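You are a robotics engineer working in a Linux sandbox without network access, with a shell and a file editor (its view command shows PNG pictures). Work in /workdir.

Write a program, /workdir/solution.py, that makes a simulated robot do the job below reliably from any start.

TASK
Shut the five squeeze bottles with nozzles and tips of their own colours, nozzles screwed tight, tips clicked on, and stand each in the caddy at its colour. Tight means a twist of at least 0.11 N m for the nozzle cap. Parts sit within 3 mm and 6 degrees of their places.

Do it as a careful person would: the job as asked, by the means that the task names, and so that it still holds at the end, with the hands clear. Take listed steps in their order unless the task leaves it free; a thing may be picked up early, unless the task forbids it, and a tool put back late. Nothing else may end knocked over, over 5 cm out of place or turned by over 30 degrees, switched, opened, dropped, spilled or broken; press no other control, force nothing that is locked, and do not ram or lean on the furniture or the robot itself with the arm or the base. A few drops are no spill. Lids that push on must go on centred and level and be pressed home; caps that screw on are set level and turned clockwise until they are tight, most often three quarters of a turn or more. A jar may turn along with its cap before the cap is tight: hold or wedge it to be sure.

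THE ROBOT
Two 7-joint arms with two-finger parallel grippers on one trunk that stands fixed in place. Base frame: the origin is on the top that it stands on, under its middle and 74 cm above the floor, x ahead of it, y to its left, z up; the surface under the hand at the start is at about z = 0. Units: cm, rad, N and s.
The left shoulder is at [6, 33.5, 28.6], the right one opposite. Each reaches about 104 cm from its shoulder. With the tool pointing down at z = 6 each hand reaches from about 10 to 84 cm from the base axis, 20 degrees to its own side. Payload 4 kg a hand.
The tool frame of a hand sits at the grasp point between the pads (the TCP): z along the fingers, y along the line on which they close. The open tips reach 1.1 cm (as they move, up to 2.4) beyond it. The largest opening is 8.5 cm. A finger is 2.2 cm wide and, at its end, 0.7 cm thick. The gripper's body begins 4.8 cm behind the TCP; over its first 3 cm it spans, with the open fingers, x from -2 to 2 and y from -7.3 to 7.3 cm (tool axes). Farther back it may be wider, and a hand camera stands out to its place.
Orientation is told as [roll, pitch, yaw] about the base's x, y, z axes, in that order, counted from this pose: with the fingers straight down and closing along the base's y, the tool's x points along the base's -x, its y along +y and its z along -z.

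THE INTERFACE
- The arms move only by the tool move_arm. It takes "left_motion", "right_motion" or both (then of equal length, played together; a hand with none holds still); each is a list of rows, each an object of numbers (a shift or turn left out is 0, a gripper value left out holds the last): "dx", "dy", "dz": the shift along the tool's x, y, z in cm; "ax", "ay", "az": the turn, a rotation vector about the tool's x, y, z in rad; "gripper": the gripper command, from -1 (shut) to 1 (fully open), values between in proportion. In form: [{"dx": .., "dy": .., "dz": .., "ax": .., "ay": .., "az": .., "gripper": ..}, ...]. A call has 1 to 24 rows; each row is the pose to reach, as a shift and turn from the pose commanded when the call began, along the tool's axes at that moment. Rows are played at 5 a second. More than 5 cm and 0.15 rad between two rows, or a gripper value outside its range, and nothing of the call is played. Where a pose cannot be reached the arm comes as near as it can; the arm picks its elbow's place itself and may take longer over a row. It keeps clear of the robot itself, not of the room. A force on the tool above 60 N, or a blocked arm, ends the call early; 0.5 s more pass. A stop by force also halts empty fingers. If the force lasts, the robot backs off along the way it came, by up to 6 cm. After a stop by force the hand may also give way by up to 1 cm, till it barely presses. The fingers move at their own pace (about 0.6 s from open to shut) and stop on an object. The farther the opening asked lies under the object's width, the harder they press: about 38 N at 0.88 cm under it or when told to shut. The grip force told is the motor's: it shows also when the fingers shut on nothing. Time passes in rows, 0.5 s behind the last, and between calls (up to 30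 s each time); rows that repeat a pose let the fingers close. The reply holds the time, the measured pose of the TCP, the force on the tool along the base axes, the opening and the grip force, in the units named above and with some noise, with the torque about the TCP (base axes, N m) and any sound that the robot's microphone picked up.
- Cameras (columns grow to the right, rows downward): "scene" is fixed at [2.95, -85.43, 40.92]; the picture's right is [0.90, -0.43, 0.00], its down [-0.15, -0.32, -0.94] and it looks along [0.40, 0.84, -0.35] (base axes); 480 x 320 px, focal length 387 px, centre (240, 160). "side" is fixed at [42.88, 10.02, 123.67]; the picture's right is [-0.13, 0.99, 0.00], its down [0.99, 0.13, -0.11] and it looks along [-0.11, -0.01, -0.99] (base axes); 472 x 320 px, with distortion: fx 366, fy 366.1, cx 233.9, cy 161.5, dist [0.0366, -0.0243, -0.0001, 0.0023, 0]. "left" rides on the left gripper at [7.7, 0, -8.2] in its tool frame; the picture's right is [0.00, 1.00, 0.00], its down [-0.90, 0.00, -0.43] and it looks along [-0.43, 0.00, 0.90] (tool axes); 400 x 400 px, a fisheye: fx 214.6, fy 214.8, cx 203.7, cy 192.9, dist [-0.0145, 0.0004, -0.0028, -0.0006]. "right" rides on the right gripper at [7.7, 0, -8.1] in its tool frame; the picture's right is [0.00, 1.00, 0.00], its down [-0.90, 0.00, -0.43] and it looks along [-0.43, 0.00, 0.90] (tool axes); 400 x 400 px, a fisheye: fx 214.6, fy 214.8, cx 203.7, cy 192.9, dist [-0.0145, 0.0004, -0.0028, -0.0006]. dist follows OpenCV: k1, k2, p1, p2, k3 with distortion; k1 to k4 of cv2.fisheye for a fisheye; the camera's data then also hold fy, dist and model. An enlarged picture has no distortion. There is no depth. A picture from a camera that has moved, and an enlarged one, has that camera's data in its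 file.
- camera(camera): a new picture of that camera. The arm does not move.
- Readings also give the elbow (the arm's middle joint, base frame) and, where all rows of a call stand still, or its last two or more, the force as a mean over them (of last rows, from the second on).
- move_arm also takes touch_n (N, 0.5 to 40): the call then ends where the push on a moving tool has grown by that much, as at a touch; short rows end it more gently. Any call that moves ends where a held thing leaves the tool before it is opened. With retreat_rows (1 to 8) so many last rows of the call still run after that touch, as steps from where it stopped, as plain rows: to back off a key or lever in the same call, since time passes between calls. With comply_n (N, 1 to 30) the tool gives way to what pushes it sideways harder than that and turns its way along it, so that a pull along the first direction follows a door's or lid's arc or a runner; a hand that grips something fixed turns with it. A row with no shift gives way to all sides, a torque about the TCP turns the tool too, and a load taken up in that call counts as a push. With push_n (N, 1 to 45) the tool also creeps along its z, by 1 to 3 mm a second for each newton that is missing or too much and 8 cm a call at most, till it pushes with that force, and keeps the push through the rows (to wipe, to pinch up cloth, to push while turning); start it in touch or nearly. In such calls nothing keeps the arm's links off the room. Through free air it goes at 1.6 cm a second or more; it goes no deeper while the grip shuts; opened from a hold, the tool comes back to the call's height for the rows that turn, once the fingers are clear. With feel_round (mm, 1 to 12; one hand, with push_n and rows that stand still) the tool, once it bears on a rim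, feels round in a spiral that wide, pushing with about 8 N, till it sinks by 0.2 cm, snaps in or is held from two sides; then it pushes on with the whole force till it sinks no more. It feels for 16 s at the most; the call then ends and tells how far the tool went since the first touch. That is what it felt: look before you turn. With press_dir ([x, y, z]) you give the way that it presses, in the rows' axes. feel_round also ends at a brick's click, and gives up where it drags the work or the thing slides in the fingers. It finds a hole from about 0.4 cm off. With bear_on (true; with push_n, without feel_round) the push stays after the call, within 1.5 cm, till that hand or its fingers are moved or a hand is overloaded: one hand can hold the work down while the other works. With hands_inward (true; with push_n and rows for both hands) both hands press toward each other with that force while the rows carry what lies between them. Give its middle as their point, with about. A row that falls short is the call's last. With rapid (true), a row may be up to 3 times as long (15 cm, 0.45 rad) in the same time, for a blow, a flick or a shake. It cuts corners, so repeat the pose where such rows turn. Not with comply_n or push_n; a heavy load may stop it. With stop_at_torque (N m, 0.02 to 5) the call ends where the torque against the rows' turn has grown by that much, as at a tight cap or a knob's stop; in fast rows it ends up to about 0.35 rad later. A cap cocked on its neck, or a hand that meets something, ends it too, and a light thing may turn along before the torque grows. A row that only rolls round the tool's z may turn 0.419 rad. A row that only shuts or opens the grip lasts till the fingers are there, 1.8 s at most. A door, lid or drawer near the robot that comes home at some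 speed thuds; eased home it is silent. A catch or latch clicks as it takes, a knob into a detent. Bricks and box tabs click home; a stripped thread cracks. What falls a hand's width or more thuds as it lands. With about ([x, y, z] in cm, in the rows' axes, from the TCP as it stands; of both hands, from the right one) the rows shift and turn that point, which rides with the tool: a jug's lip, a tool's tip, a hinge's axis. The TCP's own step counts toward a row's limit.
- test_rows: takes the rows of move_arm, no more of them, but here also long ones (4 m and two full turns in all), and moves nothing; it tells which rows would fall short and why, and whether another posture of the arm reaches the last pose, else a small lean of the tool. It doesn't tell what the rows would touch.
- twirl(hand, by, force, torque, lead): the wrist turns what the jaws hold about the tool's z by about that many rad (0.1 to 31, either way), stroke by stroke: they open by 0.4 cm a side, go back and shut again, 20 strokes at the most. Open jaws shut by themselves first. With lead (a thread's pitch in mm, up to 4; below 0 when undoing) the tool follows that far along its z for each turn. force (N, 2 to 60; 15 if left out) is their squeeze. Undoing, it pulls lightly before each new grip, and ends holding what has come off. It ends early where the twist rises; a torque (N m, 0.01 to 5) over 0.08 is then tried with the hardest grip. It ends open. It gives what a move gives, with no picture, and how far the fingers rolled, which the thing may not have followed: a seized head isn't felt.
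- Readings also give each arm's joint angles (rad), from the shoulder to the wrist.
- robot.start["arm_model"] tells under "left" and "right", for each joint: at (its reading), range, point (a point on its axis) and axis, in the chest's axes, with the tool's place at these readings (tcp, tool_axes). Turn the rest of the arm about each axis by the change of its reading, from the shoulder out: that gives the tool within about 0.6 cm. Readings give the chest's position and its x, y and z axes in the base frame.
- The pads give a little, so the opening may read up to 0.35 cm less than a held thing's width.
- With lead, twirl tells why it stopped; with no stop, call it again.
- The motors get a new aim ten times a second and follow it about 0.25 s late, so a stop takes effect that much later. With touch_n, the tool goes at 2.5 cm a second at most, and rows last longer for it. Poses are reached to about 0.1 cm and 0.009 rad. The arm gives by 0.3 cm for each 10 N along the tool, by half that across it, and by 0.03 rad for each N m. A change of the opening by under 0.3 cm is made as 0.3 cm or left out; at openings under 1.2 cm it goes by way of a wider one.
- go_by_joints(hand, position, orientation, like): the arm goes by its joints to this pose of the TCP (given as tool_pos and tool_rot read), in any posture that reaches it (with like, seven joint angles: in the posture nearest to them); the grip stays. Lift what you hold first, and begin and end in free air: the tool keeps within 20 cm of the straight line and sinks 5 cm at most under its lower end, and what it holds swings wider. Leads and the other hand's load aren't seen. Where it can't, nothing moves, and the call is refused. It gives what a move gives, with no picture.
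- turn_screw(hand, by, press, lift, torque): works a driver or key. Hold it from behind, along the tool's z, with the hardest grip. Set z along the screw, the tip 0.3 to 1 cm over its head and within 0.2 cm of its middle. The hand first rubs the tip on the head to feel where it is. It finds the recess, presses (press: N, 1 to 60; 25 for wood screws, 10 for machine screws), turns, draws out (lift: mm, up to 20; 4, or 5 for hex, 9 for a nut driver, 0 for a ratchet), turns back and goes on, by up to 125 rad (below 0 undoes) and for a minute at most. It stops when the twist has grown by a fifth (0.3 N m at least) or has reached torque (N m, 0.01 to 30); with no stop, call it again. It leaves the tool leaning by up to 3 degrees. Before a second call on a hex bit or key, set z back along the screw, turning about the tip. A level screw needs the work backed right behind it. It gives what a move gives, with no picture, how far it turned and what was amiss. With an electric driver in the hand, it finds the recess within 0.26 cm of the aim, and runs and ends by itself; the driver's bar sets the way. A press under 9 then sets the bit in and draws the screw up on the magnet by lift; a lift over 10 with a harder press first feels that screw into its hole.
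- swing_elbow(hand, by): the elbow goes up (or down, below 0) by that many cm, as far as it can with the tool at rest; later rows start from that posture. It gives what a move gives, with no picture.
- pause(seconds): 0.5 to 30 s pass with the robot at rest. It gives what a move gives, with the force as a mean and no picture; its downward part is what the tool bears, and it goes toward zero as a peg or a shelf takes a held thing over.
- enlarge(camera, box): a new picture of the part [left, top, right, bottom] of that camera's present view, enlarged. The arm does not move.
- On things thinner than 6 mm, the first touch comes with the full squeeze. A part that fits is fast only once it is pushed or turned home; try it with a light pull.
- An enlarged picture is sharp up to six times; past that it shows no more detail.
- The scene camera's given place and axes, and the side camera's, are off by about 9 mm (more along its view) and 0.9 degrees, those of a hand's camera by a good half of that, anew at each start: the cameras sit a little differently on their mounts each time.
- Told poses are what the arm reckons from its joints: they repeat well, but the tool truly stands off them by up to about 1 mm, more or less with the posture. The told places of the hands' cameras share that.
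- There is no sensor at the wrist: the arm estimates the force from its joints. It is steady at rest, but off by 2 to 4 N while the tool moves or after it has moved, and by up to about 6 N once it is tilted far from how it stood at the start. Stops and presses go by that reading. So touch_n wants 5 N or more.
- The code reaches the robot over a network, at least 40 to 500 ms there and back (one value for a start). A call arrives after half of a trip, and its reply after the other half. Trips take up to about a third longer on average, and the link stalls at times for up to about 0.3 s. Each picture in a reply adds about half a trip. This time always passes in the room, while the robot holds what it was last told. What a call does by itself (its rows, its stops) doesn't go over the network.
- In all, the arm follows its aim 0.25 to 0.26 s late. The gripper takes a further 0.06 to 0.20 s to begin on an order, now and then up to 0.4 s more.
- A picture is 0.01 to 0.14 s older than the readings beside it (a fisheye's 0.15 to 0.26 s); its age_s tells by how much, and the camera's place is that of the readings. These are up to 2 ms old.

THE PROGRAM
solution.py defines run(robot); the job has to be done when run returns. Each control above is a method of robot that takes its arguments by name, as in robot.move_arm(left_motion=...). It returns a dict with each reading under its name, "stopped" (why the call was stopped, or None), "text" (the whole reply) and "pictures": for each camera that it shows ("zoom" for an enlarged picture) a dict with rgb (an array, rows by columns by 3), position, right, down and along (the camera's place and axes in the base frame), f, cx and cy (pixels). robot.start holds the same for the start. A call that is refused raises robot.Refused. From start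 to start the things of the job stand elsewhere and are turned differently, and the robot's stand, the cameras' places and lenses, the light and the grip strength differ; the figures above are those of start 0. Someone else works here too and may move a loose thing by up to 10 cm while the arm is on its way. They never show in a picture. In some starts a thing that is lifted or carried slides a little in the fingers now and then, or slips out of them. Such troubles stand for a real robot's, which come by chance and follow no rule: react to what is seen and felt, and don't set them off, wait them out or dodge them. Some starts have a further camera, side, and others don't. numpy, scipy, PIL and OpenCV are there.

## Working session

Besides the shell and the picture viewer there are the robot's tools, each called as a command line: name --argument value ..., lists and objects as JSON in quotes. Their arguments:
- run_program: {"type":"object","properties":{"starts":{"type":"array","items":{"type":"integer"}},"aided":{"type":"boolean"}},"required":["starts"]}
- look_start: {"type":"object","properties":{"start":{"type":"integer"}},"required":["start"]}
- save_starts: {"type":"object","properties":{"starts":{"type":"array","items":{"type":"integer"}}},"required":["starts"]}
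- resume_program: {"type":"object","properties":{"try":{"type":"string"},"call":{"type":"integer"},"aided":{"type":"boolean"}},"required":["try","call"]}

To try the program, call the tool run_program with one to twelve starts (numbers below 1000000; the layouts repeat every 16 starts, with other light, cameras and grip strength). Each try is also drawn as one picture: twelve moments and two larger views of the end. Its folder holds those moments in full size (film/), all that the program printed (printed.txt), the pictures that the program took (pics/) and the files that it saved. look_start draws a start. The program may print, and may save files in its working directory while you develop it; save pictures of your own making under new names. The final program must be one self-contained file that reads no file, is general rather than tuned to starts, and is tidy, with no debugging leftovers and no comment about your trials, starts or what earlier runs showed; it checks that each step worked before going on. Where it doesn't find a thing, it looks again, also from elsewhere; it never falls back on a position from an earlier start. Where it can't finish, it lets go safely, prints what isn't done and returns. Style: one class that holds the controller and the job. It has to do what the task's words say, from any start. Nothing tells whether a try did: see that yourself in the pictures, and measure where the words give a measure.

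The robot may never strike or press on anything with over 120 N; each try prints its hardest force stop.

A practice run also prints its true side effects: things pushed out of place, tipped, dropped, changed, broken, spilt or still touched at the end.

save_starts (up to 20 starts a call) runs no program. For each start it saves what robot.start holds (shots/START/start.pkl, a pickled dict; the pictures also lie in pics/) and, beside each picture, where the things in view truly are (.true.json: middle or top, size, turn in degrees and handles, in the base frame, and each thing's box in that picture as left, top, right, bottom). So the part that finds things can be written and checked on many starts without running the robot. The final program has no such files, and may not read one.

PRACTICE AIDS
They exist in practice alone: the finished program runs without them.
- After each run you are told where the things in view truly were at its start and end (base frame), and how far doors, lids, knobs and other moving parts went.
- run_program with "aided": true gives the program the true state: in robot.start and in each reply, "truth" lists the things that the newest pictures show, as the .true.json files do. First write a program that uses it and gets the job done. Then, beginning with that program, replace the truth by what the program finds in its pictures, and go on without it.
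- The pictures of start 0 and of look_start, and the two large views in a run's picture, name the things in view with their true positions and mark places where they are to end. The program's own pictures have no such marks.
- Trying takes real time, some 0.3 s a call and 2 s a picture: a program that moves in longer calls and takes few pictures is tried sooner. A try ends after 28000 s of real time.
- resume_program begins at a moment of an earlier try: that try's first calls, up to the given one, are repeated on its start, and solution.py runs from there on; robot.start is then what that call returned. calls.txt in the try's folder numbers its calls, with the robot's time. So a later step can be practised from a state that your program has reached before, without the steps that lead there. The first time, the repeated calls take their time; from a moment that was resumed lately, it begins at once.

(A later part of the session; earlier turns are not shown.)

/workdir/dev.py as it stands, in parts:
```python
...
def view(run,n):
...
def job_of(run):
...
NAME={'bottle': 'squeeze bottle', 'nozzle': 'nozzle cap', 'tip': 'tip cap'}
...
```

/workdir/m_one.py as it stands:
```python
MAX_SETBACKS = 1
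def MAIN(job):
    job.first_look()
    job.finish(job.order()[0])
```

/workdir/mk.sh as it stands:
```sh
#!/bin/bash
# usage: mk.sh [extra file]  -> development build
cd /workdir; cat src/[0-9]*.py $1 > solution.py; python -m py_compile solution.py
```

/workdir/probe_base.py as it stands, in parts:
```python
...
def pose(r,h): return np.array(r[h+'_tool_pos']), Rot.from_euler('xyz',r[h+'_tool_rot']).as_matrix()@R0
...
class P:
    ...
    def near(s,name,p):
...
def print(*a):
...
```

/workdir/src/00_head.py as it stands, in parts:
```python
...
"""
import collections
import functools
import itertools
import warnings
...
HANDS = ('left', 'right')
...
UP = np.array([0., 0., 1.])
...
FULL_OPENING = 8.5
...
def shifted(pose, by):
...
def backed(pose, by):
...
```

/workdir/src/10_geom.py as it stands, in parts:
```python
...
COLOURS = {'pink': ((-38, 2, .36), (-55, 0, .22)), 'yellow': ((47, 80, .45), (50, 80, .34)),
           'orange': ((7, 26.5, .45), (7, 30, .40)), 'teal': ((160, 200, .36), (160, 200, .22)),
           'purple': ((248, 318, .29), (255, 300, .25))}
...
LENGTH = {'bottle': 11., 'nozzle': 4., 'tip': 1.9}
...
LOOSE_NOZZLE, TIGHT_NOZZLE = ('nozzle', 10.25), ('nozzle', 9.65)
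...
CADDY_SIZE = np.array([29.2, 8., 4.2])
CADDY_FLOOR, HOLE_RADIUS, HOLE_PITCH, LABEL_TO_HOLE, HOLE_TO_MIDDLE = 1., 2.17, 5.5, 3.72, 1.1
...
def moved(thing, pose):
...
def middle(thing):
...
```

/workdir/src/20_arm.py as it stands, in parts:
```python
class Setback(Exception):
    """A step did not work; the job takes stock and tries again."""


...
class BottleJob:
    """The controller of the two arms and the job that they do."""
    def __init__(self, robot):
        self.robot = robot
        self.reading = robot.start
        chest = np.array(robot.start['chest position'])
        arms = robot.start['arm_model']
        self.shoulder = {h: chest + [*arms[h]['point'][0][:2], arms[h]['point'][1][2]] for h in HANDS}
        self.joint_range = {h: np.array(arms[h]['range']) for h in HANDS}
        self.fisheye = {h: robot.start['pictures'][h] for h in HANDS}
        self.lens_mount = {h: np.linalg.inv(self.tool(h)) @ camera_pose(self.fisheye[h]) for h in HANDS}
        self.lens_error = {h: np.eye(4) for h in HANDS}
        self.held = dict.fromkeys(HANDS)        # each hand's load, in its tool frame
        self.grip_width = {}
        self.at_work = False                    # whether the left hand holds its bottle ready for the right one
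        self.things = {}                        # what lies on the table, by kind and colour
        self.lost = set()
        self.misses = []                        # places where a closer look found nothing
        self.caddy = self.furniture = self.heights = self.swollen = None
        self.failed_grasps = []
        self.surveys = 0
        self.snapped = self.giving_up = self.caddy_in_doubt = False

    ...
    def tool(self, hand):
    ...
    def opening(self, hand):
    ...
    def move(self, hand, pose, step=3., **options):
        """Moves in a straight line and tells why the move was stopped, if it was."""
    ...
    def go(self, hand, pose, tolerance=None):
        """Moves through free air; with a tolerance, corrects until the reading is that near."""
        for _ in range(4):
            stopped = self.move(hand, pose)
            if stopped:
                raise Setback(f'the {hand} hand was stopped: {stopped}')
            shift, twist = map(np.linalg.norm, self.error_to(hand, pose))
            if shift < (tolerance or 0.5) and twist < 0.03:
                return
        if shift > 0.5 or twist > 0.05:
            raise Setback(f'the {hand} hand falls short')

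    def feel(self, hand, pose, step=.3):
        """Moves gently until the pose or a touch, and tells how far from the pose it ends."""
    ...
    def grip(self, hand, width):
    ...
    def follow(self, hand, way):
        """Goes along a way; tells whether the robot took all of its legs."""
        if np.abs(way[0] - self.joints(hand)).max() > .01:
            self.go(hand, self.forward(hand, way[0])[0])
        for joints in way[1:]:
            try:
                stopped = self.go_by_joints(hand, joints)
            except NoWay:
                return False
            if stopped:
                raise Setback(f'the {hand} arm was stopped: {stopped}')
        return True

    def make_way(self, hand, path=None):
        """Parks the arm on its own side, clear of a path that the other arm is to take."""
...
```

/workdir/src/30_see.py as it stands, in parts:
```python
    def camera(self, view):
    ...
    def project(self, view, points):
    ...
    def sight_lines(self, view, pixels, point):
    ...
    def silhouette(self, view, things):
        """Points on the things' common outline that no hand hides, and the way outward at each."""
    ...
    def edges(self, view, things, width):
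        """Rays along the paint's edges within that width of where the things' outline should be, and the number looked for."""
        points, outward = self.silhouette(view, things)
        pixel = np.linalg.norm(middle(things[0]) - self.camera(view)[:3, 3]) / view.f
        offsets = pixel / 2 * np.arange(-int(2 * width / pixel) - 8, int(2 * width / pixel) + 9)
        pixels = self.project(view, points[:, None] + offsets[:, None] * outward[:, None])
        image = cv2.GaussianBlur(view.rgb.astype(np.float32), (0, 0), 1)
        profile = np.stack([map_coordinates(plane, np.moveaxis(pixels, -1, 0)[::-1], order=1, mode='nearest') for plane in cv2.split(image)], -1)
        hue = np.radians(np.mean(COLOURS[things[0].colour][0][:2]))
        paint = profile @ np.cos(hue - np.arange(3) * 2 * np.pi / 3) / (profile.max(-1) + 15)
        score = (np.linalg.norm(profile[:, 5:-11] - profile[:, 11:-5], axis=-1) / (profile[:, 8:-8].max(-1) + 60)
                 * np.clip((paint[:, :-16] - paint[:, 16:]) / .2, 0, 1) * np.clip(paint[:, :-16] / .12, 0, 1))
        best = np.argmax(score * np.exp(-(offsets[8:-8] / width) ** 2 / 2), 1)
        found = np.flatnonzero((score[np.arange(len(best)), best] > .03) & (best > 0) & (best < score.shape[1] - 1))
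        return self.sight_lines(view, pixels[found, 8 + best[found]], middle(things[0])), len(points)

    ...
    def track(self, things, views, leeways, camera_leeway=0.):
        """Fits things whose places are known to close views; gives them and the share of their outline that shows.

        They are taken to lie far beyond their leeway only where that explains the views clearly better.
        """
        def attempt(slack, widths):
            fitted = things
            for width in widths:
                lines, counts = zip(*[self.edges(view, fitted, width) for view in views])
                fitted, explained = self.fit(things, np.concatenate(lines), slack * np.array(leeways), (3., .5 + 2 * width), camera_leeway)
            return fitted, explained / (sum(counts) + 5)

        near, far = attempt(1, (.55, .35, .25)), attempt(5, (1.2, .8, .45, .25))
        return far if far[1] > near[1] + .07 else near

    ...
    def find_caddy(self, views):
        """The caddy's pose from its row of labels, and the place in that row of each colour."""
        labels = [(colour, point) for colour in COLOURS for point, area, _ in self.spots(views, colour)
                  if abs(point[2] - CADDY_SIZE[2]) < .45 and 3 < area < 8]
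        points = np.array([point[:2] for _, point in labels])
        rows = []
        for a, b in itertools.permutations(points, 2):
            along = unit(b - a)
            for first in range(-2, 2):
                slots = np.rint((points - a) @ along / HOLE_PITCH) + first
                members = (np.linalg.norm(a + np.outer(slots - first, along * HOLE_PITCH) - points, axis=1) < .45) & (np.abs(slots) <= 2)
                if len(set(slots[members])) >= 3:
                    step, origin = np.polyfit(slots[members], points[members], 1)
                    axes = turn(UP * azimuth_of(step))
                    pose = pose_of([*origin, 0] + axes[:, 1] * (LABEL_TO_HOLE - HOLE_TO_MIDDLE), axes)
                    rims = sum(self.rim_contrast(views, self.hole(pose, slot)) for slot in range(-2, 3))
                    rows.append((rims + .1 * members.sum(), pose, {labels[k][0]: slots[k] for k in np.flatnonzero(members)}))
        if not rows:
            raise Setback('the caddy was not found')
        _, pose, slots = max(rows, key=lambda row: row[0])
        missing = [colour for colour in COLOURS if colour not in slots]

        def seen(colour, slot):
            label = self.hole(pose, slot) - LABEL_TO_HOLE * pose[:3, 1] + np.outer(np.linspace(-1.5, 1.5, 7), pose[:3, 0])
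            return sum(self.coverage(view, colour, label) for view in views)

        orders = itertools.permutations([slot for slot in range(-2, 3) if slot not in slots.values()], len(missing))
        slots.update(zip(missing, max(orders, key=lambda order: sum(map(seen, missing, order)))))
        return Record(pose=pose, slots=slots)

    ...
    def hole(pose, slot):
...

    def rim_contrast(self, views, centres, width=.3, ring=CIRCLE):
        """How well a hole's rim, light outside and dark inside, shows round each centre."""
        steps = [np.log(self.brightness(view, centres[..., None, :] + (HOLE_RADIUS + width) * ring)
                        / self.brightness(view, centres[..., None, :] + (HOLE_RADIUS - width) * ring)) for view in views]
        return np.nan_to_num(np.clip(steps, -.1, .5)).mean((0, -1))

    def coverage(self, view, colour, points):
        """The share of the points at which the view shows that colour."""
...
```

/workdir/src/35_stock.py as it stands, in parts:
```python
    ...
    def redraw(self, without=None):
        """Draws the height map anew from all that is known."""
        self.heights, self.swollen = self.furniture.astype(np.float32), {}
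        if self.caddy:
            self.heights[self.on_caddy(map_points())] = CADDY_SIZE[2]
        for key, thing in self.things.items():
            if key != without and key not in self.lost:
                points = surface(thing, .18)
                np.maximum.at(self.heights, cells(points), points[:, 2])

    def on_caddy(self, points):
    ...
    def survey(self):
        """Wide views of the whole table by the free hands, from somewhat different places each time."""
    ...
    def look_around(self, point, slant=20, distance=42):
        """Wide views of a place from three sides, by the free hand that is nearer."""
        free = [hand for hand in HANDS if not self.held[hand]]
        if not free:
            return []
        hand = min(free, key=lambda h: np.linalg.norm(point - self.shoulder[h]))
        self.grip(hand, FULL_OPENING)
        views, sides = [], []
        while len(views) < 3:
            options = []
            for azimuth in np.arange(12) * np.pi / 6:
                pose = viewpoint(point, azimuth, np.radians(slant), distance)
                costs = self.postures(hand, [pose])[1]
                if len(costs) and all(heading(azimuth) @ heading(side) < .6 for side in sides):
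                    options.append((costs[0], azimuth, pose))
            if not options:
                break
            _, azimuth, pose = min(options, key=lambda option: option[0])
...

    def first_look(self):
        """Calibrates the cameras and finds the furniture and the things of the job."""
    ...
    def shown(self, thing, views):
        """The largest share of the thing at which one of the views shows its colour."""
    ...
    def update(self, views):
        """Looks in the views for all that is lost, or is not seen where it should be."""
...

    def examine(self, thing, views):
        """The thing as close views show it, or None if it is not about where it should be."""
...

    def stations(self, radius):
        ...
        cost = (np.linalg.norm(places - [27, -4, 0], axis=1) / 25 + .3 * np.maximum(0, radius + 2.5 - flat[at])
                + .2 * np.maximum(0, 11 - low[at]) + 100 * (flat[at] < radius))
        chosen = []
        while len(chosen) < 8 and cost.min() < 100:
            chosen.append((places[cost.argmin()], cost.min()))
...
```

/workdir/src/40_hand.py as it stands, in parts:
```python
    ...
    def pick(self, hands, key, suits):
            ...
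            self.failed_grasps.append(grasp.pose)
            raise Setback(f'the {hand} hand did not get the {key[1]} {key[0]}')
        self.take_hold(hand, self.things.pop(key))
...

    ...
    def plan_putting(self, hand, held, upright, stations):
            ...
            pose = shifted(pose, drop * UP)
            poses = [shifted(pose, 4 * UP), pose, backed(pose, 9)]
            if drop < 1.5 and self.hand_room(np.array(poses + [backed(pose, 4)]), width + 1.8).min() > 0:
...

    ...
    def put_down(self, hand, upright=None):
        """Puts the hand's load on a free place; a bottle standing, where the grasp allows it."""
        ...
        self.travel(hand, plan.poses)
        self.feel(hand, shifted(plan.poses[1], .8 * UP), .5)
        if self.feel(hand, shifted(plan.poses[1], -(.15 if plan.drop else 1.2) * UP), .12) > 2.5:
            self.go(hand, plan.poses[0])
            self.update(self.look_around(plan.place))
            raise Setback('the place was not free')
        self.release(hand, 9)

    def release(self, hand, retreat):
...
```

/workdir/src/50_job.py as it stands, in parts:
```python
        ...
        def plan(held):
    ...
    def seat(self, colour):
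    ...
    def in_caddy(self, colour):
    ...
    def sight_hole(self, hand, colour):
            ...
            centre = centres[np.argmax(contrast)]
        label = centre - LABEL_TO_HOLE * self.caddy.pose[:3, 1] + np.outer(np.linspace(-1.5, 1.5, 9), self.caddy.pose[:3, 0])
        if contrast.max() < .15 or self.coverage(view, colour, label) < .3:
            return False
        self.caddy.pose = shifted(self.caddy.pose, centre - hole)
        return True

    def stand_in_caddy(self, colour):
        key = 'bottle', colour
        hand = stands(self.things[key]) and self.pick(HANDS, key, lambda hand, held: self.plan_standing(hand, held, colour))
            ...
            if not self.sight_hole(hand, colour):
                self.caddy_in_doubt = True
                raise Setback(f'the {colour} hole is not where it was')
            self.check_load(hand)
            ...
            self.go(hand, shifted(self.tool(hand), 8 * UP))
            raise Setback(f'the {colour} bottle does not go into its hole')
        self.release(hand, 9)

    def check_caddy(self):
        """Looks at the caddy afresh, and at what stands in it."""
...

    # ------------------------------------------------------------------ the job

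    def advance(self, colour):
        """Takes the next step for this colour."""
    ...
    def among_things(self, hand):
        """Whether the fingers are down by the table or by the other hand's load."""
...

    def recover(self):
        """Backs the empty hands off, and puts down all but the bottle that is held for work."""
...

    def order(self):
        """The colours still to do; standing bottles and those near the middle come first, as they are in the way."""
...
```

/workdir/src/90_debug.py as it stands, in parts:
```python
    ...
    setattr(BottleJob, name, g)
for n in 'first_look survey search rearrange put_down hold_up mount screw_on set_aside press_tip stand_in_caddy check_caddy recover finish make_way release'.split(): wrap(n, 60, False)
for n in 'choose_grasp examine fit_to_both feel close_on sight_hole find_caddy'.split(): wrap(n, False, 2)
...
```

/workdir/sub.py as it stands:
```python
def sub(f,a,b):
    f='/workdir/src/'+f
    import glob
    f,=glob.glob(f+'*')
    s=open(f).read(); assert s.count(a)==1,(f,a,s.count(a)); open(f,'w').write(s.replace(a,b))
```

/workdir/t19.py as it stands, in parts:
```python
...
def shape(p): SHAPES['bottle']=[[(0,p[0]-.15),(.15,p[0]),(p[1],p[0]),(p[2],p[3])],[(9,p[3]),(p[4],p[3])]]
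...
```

View /workdir/v/a.png

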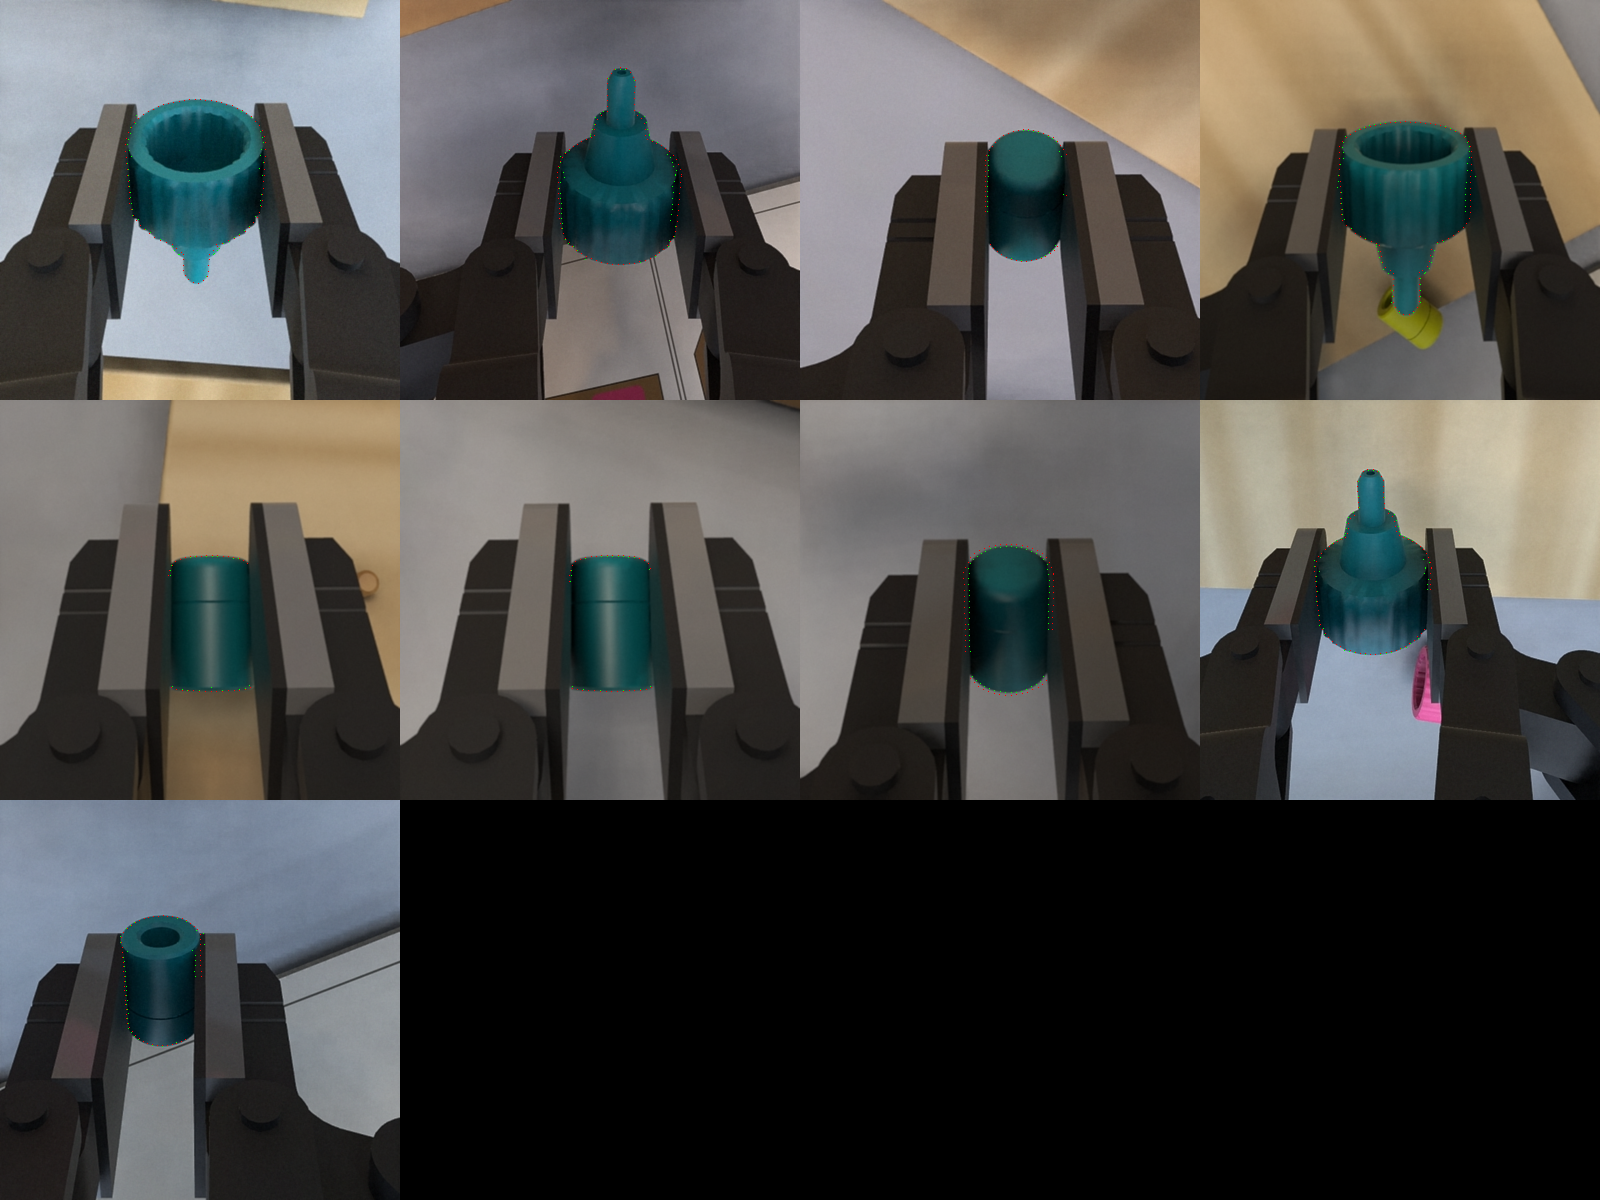

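```bash
cd /workdir && export OMP_NUM_THREADS=1 OPENBLAS_NUM_THREADS=1 && cat > t30.py <<'E'
# evaluate edge scores on all close views with truth, priors = truth-ish perturbed
from dev import *
import dev,re
MODE=sys.argv[1]
def edges(self, view, things, width):
    points, outward = self.silhouette(view, things)
    pixel = np.linalg.norm(middle(things[0]) - self.camera(view)[:3, 3]) / view.f
    offsets = pixel / 2 * np.arange(-int(2 * width / pixel) - 8, int(2 * width / pixel) + 9)
    pixels = self.project(view, points[:, None] + offsets[:, None] * outward[:, None])
    image = cv2.GaussianBlur(view.rgb.astype(np.float32), (0, 0), 1)
    profile = np.stack([map_coordinates(plane, np.moveaxis(pixels, -1, 0)[::-1], order=1, mode='nearest') for plane in cv2.split(image)], -1)
    hue = np.radians(np.mean(COLOURS[things[0].colour][0][:2]))
    chroma = profile @ np.cos(hue - np.arange(3) * 2 * np.pi / 3)
    paint = chroma / (profile.max(-1) + 15)
    norm=(profile[:, 8:-8].max(-1) + 60)
    step=np.linalg.norm(profile[:, 5:-11] - profile[:, 11:-5], axis=-1) / norm
    drop=np.maximum(chroma[:, 5:-11] - chroma[:, 11:-5],0)/norm
    gate=np.clip((paint[:, :-16] - paint[:, 16:]) / .2, 0, 1) * np.clip(paint[:, :-16] / .12, 0, 1)
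    score={'A':step,'B':drop,'C':np.sqrt(step*drop),'D':np.minimum(step,2*drop),'E':np.maximum(chroma[:, 5:-11] - chroma[:, 11:-5],0)/(profile[:, 5:-11].max(-1) + 60)}[MODE]*gate
    best = np.argmax(score * np.exp(-(offsets[8:-8] / width) ** 2 / 2), 1)
    found = np.flatnonzero((score[np.arange(len(best)), best] > .03) & (best > 0) & (best < score.shape[1] - 1))
    return self.sight_lines(view, pixels[found, 8 + best[found]], middle(things[0])), len(points)
if MODE!='0': BottleJob.edges=edges
E=[];S=[]
for run in sorted(glob.glob('runs/02[12]_*')):
  run=run[5:]; j=job_of(run); N=len(glob.glob(f'runs/{run}/views/[0-9]*.pkl')); V={}
  for n in range(15,N+1): V[n]=view(run,n)
  held=None; inhand=None
  for n in range(15,N+1):
    v=V[n]; j.lens_error=v.lens
    if len(v.rgb)>500: continue
    tr=lambda t: min([u for u in v.truth if u['name']==NAME[t.kind]],key=lambda u:np.linalg.norm(u['centre']-middle(t)))
    err=lambda t:t.base+LENGTH[t.kind]/2*t.axis-tr(t)['centre']
    pair=v.hand=='right' and V.get(n-1) and V[n-1].hand=='left' and v.held['left']
    p=v.held['right']
    if not pair and v.hand=='right' and p and p.kind!='bottle':
      (f,),sh=j.track([p],[v],[(.1,.15,.03)]); S.append([np.linalg.norm(err(p)),np.linalg.norm(err(f)),sh])
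      inhand=moved(f,np.linalg.inv(v.hands[1][0]))
    if pair and p and inhand and inhand.kind==p.kind:
      b=v.held['left']; b.mounted=[TIGHT_NOZZLE if m[1]==9.7 else m for m in b.mounted]
      p=moved(inhand,v.hands[1][0])
      (b,p),sh=j.track([b,p],[V[n-1],v],[(.04,.2,.015),(.2,.2,.03)],.12)
      tb=tr(b); tn=tr(Record(kind='nozzle',base=b.base+10*UP,axis=UP))
      top=(b.base+11.65*b.axis-tn['centre']) if b.mounted else b.base+5.5*b.axis-tb['centre']
      rel=err(p)-top
      E.append([p.kind=='tip',np.hypot(*rel[:2]),abs(rel[2]),sh])
      if len(sys.argv)>2: print(run,n,p.kind,rel,'%.2f'%sh)
E=np.array(E); S=np.array(S); np.set_printoptions(precision=3)
print(MODE,'single',S.mean(0),S.max(0))
for k in (0,1): print(MODE,k,(E[:,0]==k).sum(),'mean',E[E[:,0]==k,1:].mean(0),'max',E[E[:,0]==k,1:].max(0))
E
(for m in A B; do python t30.py $m; done) > o1 & (for m in C D E; do python t30.py $m; done) > o2; wait; cat o1 o2
```

```text
A single [0.074 0.096 0.793] [0.118 0.408 0.889]
A 0 23 mean [0.091 0.121 0.699] max [0.199 0.26  0.747]
A 1 20 mean [0.113 0.07  0.675] max [0.306 0.221 0.776]
B single [0.074 0.074 0.743] [0.118 0.129 0.871]
B 0 23 mean [0.088 0.105 0.747] max [0.188 0.198 0.821]
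B 1 20 mean [0.086 0.065 0.734] max [0.346 0.19  0.833]
C single [0.074 0.077 0.768] [0.118 0.134 0.863]
C 0 23 mean [0.091 0.109 0.75 ] max [0.223 0.2   0.821]
C 1 20 mean [0.086 0.048 0.749] max [0.335 0.19  0.834]
D single [0.074 0.08  0.75 ] [0.118 0.127 0.867]
D 0 23 mean [0.092 0.105 0.734] max [0.214 0.184 0.794]
D 1 20 mean [0.094 0.052 0.727] max [0.321 0.19  0.825]
E single [0.074 0.074 0.747] [0.118 0.139 0.88 ]
E 0 23 mean [0.085 0.117 0.766] max [0.2   0.201 0.83 ]
E 1 20 mean [0.081 0.052 0.758] max [0.351 0.149 0.859]
```

```bash
cd /workdir && export OMP_NUM_THREADS=1 OPENBLAS_NUM_THREADS=1 && python t30.py E v | cut -c1-100
```

```text
021_start0 26 nozzle [ 0.02  0.09 -0.12] 0.76
021_start0 28 nozzle [ 0.06  0.04 -0.11] 0.70
021_start0 30 nozzle [-0.01  0.07 -0.1 ] 0.73
021_start2 26 nozzle [-0.02 -0.04 -0.05] 0.74
021_start2 28 nozzle [ 0.09 -0.02 -0.09] 0.77
021_start2 30 nozzle [0.08 0.   0.01] 0.74
021_start2 39 tip [-0.04  0.05 -0.07] 0.75
021_start2 41 tip [-0.16 -0.06 -0.  ] 0.71
021_start2 43 tip [0.05 0.35 0.05] 0.71
021_start2 45 tip [0.07 0.26 0.14] 0.71
021_start5 26 nozzle [-0.1   0.   -0.13] 0.80
021_start5 28 nozzle [-0.08 -0.   -0.17] 0.79
021_start5 30 nozzle [-0.11 -0.05 -0.19] 0.80
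021_start8 26 nozzle [ 0.05 -0.06 -0.16] 0.76
021_start8 28 nozzle [ 0.17 -0.11 -0.08] 0.75
021_start8 30 nozzle [ 0.08  0.01 -0.19] 0.74
021_start8 32 nozzle [ 0.16 -0.02 -0.12] 0.76
021_start8 34 nozzle [ 0.1   0.05 -0.15] 0.76
021_start8 36 nozzle [ 0.04  0.03 -0.2 ] 0.77
021_start8 45 tip [-0.07  0.02 -0.11] 0.86
021_start8 47 tip [-0.08  0.1  -0.09] 0.78
022_start0 28 nozzle [-0.    0.08 -0.13] 0.78
022_start0 30 nozzle [ 0.01  0.06 -0.06] 0.75
022_start2 28 nozzle [-0.05  0.04 -0.05] 0.75
022_start2 30 nozzle [-0.09 -0.01 -0.11] 0.78
022_start2 41 tip [ 0.01 -0.    0.  ] 0.76
022_start2 43 tip [-0.08 -0.06  0.02] 0.76
022_start5 28 nozzle [ 0.06  0.02 -0.12] 0.83
022_start5 30 nozzle [ 0.07  0.06 -0.13] 0.80
022_start5 45 tip [ 0.   -0.02  0.15] 0.71
022_start5 47 tip [-0.01 -0.04  0.1 ] 0.73
022_start5 49 tip [0.02 0.05 0.09] 0.74
022_start5 51 tip [0.02 0.03 0.06] 0.75
022_start5 53 tip [-0.01 -0.01 -0.04] 0.76
022_start5 55 tip [-0.01 -0.04  0.05] 0.73
022_start5 57 tip [-0.02 -0.06  0.02] 0.74
022_start5 59 tip [ 0.03 -0.02  0.  ] 0.73
022_start5 61 tip [-0.01 -0.04 -0.  ] 0.76
022_start5 63 tip [-0.01 -0.05 -0.  ] 0.76
022_start8 28 nozzle [ 0.    0.03 -0.09] 0.76
022_start8 30 nozzle [ 0.03  0.04 -0.16] 0.79
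022_start8 41 tip [-0.02 -0.01 -0.04] 0.85
022_start8 43 tip [-0.03  0.01 -0.02] 0.84
E single [0.074 0.074 0.747] [0.118 0.139 0.88 ]
E 0 23 mean [0.085 0.117 0.766] max [0.2   0.201 0.83 ]
E 1 20 mean [0.081 0.052 0.758] max [0.351 0.149 0.859]
```

```bash
cd /workdir && export OMP_NUM_THREADS=1 OPENBLAS_NUM_THREADS=1 && python - <<'E'
from sub import sub
sub('00', "import collections\n", "")
sub('30', """        paint = profile @ np.cos(hue - np.arange(3) * 2 * np.pi / 3) / (profile.max(-1) + 15)
        score = (np.linalg.norm(profile[:, 5:-11] - profile[:, 11:-5], axis=-1) / (profile[:, 8:-8].max(-1) + 60)
                 * np.clip""", """        chroma = profile @ np.cos(hue - np.arange(3) * 2 * np.pi / 3)
        paint = chroma / (profile.max(-1) + 15)
        score = ((chroma[:, 5:-11] - chroma[:, 11:-5]) / (profile[:, 5:-11].max(-1) + 60)
                 * np.clip""")
sub('30', "far[1] > near[1] + .07", "far[1] > near[1] + .1")
sub('20', '''    """A step did not work; the job takes stock and tries again."""
''', '''    """A step did not work; place tells where the table needs another look, if anywhere."""

    def __init__(self, message, place=None):
        super().__init__(message)
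        self.place = place
''')
sub('20', """        self.failed_grasps = []
""", """        self.failed_grasps = []
        self.blocked = []                       # places that seemed free but were not
""")
sub('20', "self.snapped = self.giving_up = self.caddy_in_doubt = False", "self.snapped = self.giving_up = False")
sub('20', "raise Setback(f'the {hand} hand was stopped: {stopped}')", "raise Setback(f'the {hand} hand was stopped: {stopped}', self.tool(hand)[:3, 3])")
sub('20', "raise Setback(f'the {hand} arm was stopped: {stopped}')", "raise Setback(f'the {hand} arm was stopped: {stopped}', self.tool(hand)[:3, 3])")
sub('30', """                if len(set(slots[members])) >= 3:
""", """                order = {labels[k][0]: slots[k] for k in np.flatnonzero(members)}
                if len(order) >= 2 and order.items() <= self.caddy.slots.items() if self.caddy else len(set(order.values())) >= 3:
""")
sub('30', "pose, {labels[k][0]: slots[k] for k in np.flatnonzero(members)}))", "pose, order))")
sub('30', """        missing = [colour for colour in COLOURS if colour not in slots]
""", """        if self.caddy:
            return Record(pose=pose, slots=self.caddy.slots)
        missing = [colour for colour in COLOURS if colour not in slots]
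""")
sub('35', """        \"\"\"Wide views of a place from three sides, by the free hand that is nearer.\"\"\"
        free = [hand for hand in HANDS if not self.held[hand]]
        if not free:
            return []
        hand = min(free, key=lambda h: np.linalg.norm(point - self.shoulder[h]))
        self.grip(hand, FULL_OPENING)
""", """        \"\"\"Wide views of a place from three sides, by the nearer hand; by a free one if there is any.\"\"\"
        free = [hand for hand in HANDS if not self.held[hand]]
        hand = min(free, key=lambda h: np.linalg.norm(point - self.shoulder[h]), default='right')
        if free:
            self.grip(hand, FULL_OPENING)
""")
sub('35', """+ 100 * (flat[at] < radius))
""", """+ 100 * (flat[at] < radius)
                + 2 * sum(np.linalg.norm(places - place, axis=1) < 7 for place in self.blocked))
""")
sub('35', """    def examine(self""", '''    def take_stock(self, place):
        """Looks afresh at a place and at the caddy, since things may have been moved."""
        centre = self.caddy.pose[:3, 3] + CADDY_SIZE[2] * UP
        views = self.look_around(centre, 25, 44)
        if np.linalg.norm((place - centre)[:2]) > 12:
            views += self.look_around(place * [1, 1, 0])
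        labels = [max((self.coverage(view, colour, self.label(self.caddy.pose, slot)) for view in views), default=0)
                  for colour, slot in self.caddy.slots.items()]
        try:
            caddy = self.find_caddy(views)
        except Setback:
            caddy = self.caddy if min(labels) > .6 else self.find_caddy(views + self.survey())
        for key, thing in self.things.items():
            if self.on_caddy(thing.base) and self.shown(thing, views) < .8:
                self.things[key] = moved(thing, caddy.pose @ np.linalg.inv(self.caddy.pose))
        self.caddy = caddy
        self.update(views)

    def examine(self''')
sub('30', """        def seen(colour, slot):
            label = self.hole(pose, slot) - LABEL_TO_HOLE * pose[:3, 1] + np.outer(np.linspace(-1.5, 1.5, 7), pose[:3, 0])
            return sum(self.coverage(view, colour, label) for view in views)
""", """        def seen(colour, slot):
            return sum(self.coverage(view, colour, self.label(pose, slot)) for view in views)
""")
sub('30', """    def rim_contrast(""", """    def label(self, pose, slot):
        \"\"\"Points along the middle of a hole's label.\"\"\"
        return self.hole(pose, slot) - LABEL_TO_HOLE * pose[:3, 1] + np.outer(np.linspace(-1.5, 1.5, 9), pose[:3, 0])

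    def rim_contrast(""")
sub('50', """        label = centre - LABEL_TO_HOLE * self.caddy.pose[:3, 1] + np.outer(np.linspace(-1.5, 1.5, 9), self.caddy.pose[:3, 0])
        if contrast.max() < .15 or self.coverage(view, colour, label) < .3:
            return False
        self.caddy.pose = shifted(self.caddy.pose, centre - hole)
""", """        pose = shifted(self.caddy.pose, centre - hole)
        if contrast.max() < .15 or self.coverage(view, colour, self.label(pose, self.caddy.slots[colour])) < .3:
            return False
        self.caddy.pose = pose
""")
sub('40', "raise Setback(f'the {hand} hand did not get the {key[1]} {key[0]}')", "raise Setback(f'the {hand} hand did not get the {key[1]} {key[0]}', thing.base)")
sub('40', "poses = [shifted(pose, 4 * UP), pose, backed(pose, 9)]", "poses = [shifted(pose, 6 * UP), pose, backed(pose, 9)]")
sub('40', """        self.feel(hand, shifted(plan.poses[1], .8 * UP), .5)
        if self.feel(hand, shifted(plan.poses[1], -(.15 if plan.drop else 1.2) * UP), .12) > 2.5:
            self.go(hand, plan.poses[0])
            self.update(self.look_around(plan.place))
            raise Setback('the place was not free')
""", """        depth = .15 if plan.drop else 1.2
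        if (self.feel(hand, shifted(plan.poses[1], .8 * UP), .5) > .5
                or self.feel(hand, shifted(plan.poses[1], -depth * UP), .12) > depth + .7):
            self.blocked.append(plan.place)
            self.go(hand, plan.poses[0])
            raise Setback('the place was not free', plan.place)
""")
sub('50', """                self.caddy_in_doubt = True
                raise Setback(f'the {colour} hole is not where it was')""", """                raise Setback(f'the {colour} hole is not where it was', self.seat(colour))""")
sub('50', "raise Setback(f'the {colour} bottle does not go into its hole')", "raise Setback(f'the {colour} bottle does not go into its hole', self.seat(colour))")
s=open('src/50_job.py').read()
a=s.index("    def check_caddy(self):"); b=s.index("    # ------------------------------------------------------------------ the job")
s=s[:a]+s[b:]
a=s.index("    def recover(self):"); b=s.index("    def order(self):")
s=s[:a]+'''    def recover(self, setback):
        """Backs the empty hands off, takes stock, and puts down all but the bottle that is held for work."""
        for hand in HANDS:
            if not self.held[hand] and self.among_things(hand):
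                self.grip(hand, min(self.opening(hand) + 1.2, FULL_OPENING))
                self.move(hand, backed(self.tool(hand), 7))
        if setback.place is not None:
            self.take_stock(setback.place)
        for hand in ('right', 'left'):
            if self.held[hand] and not (hand == 'left' and self.at_work):
                self.put_down(hand)

    def empty_hands(self):
        """The last resort: lowers each load from where it is until it rests, and lets go."""
        for hand in HANDS:
            with contextlib.suppress(Setback):
                while self.held[hand]:
                    if self.feel(hand, shifted(self.tool(hand), -5 * UP), .25) > .5:
                        self.release(hand, 7)

    def finish(self, colour):
        """Works on one colour until it is done, or too much has gone wrong with it."""
        self.giving_up, setbacks, pending = False, 0, None
        for steps in range(50):
            try:
                if pending:
                    self.recover(pending)
                    pending = None
                if self.in_caddy(colour) or (self.giving_up and not self.at_work):
                    return
                self.advance(colour)
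            except Setback as setback:
                print(f'{colour}: {setback}')
                setbacks, pending = setbacks + 1, setback
                self.giving_up |= isinstance(setback, OutOfReach)
            self.giving_up |= setbacks > 7 or steps > 35
            if setbacks > 12:
                break
        self.empty_hands()

    def run(self):
        try:
            self.first_look()
            for _ in range(3):
                for colour in self.order():
                    self.finish(colour)
                self.take_stock(self.caddy.pose[:3, 3])
                if not self.order():
                    break
                self.update(self.survey())
            for hand in HANDS:
                self.make_way(hand)
        except Setback as setback:
            print(f'stopped: {setback}')
        undone = self.order() if self.caddy else list(COLOURS)
        print('not done: ' + ', '.join(undone) if undone else 'all five bottles are shut and stand in the caddy')

'''+s[b:]
open('src/50_job.py','w').write(s)
sub('00', "import functools\n", "import contextlib\nimport functools\n")
sub('90', "stand_in_caddy check_caddy recover", "stand_in_caddy take_stock empty_hands recover")
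E
./mk.sh m_one.py; sed -i 's/MAX_SETBACKS = 1/MAX_SETBACKS = 2/' m_one.py; ./mk.sh m_one.py
```

```text
(no output)
```

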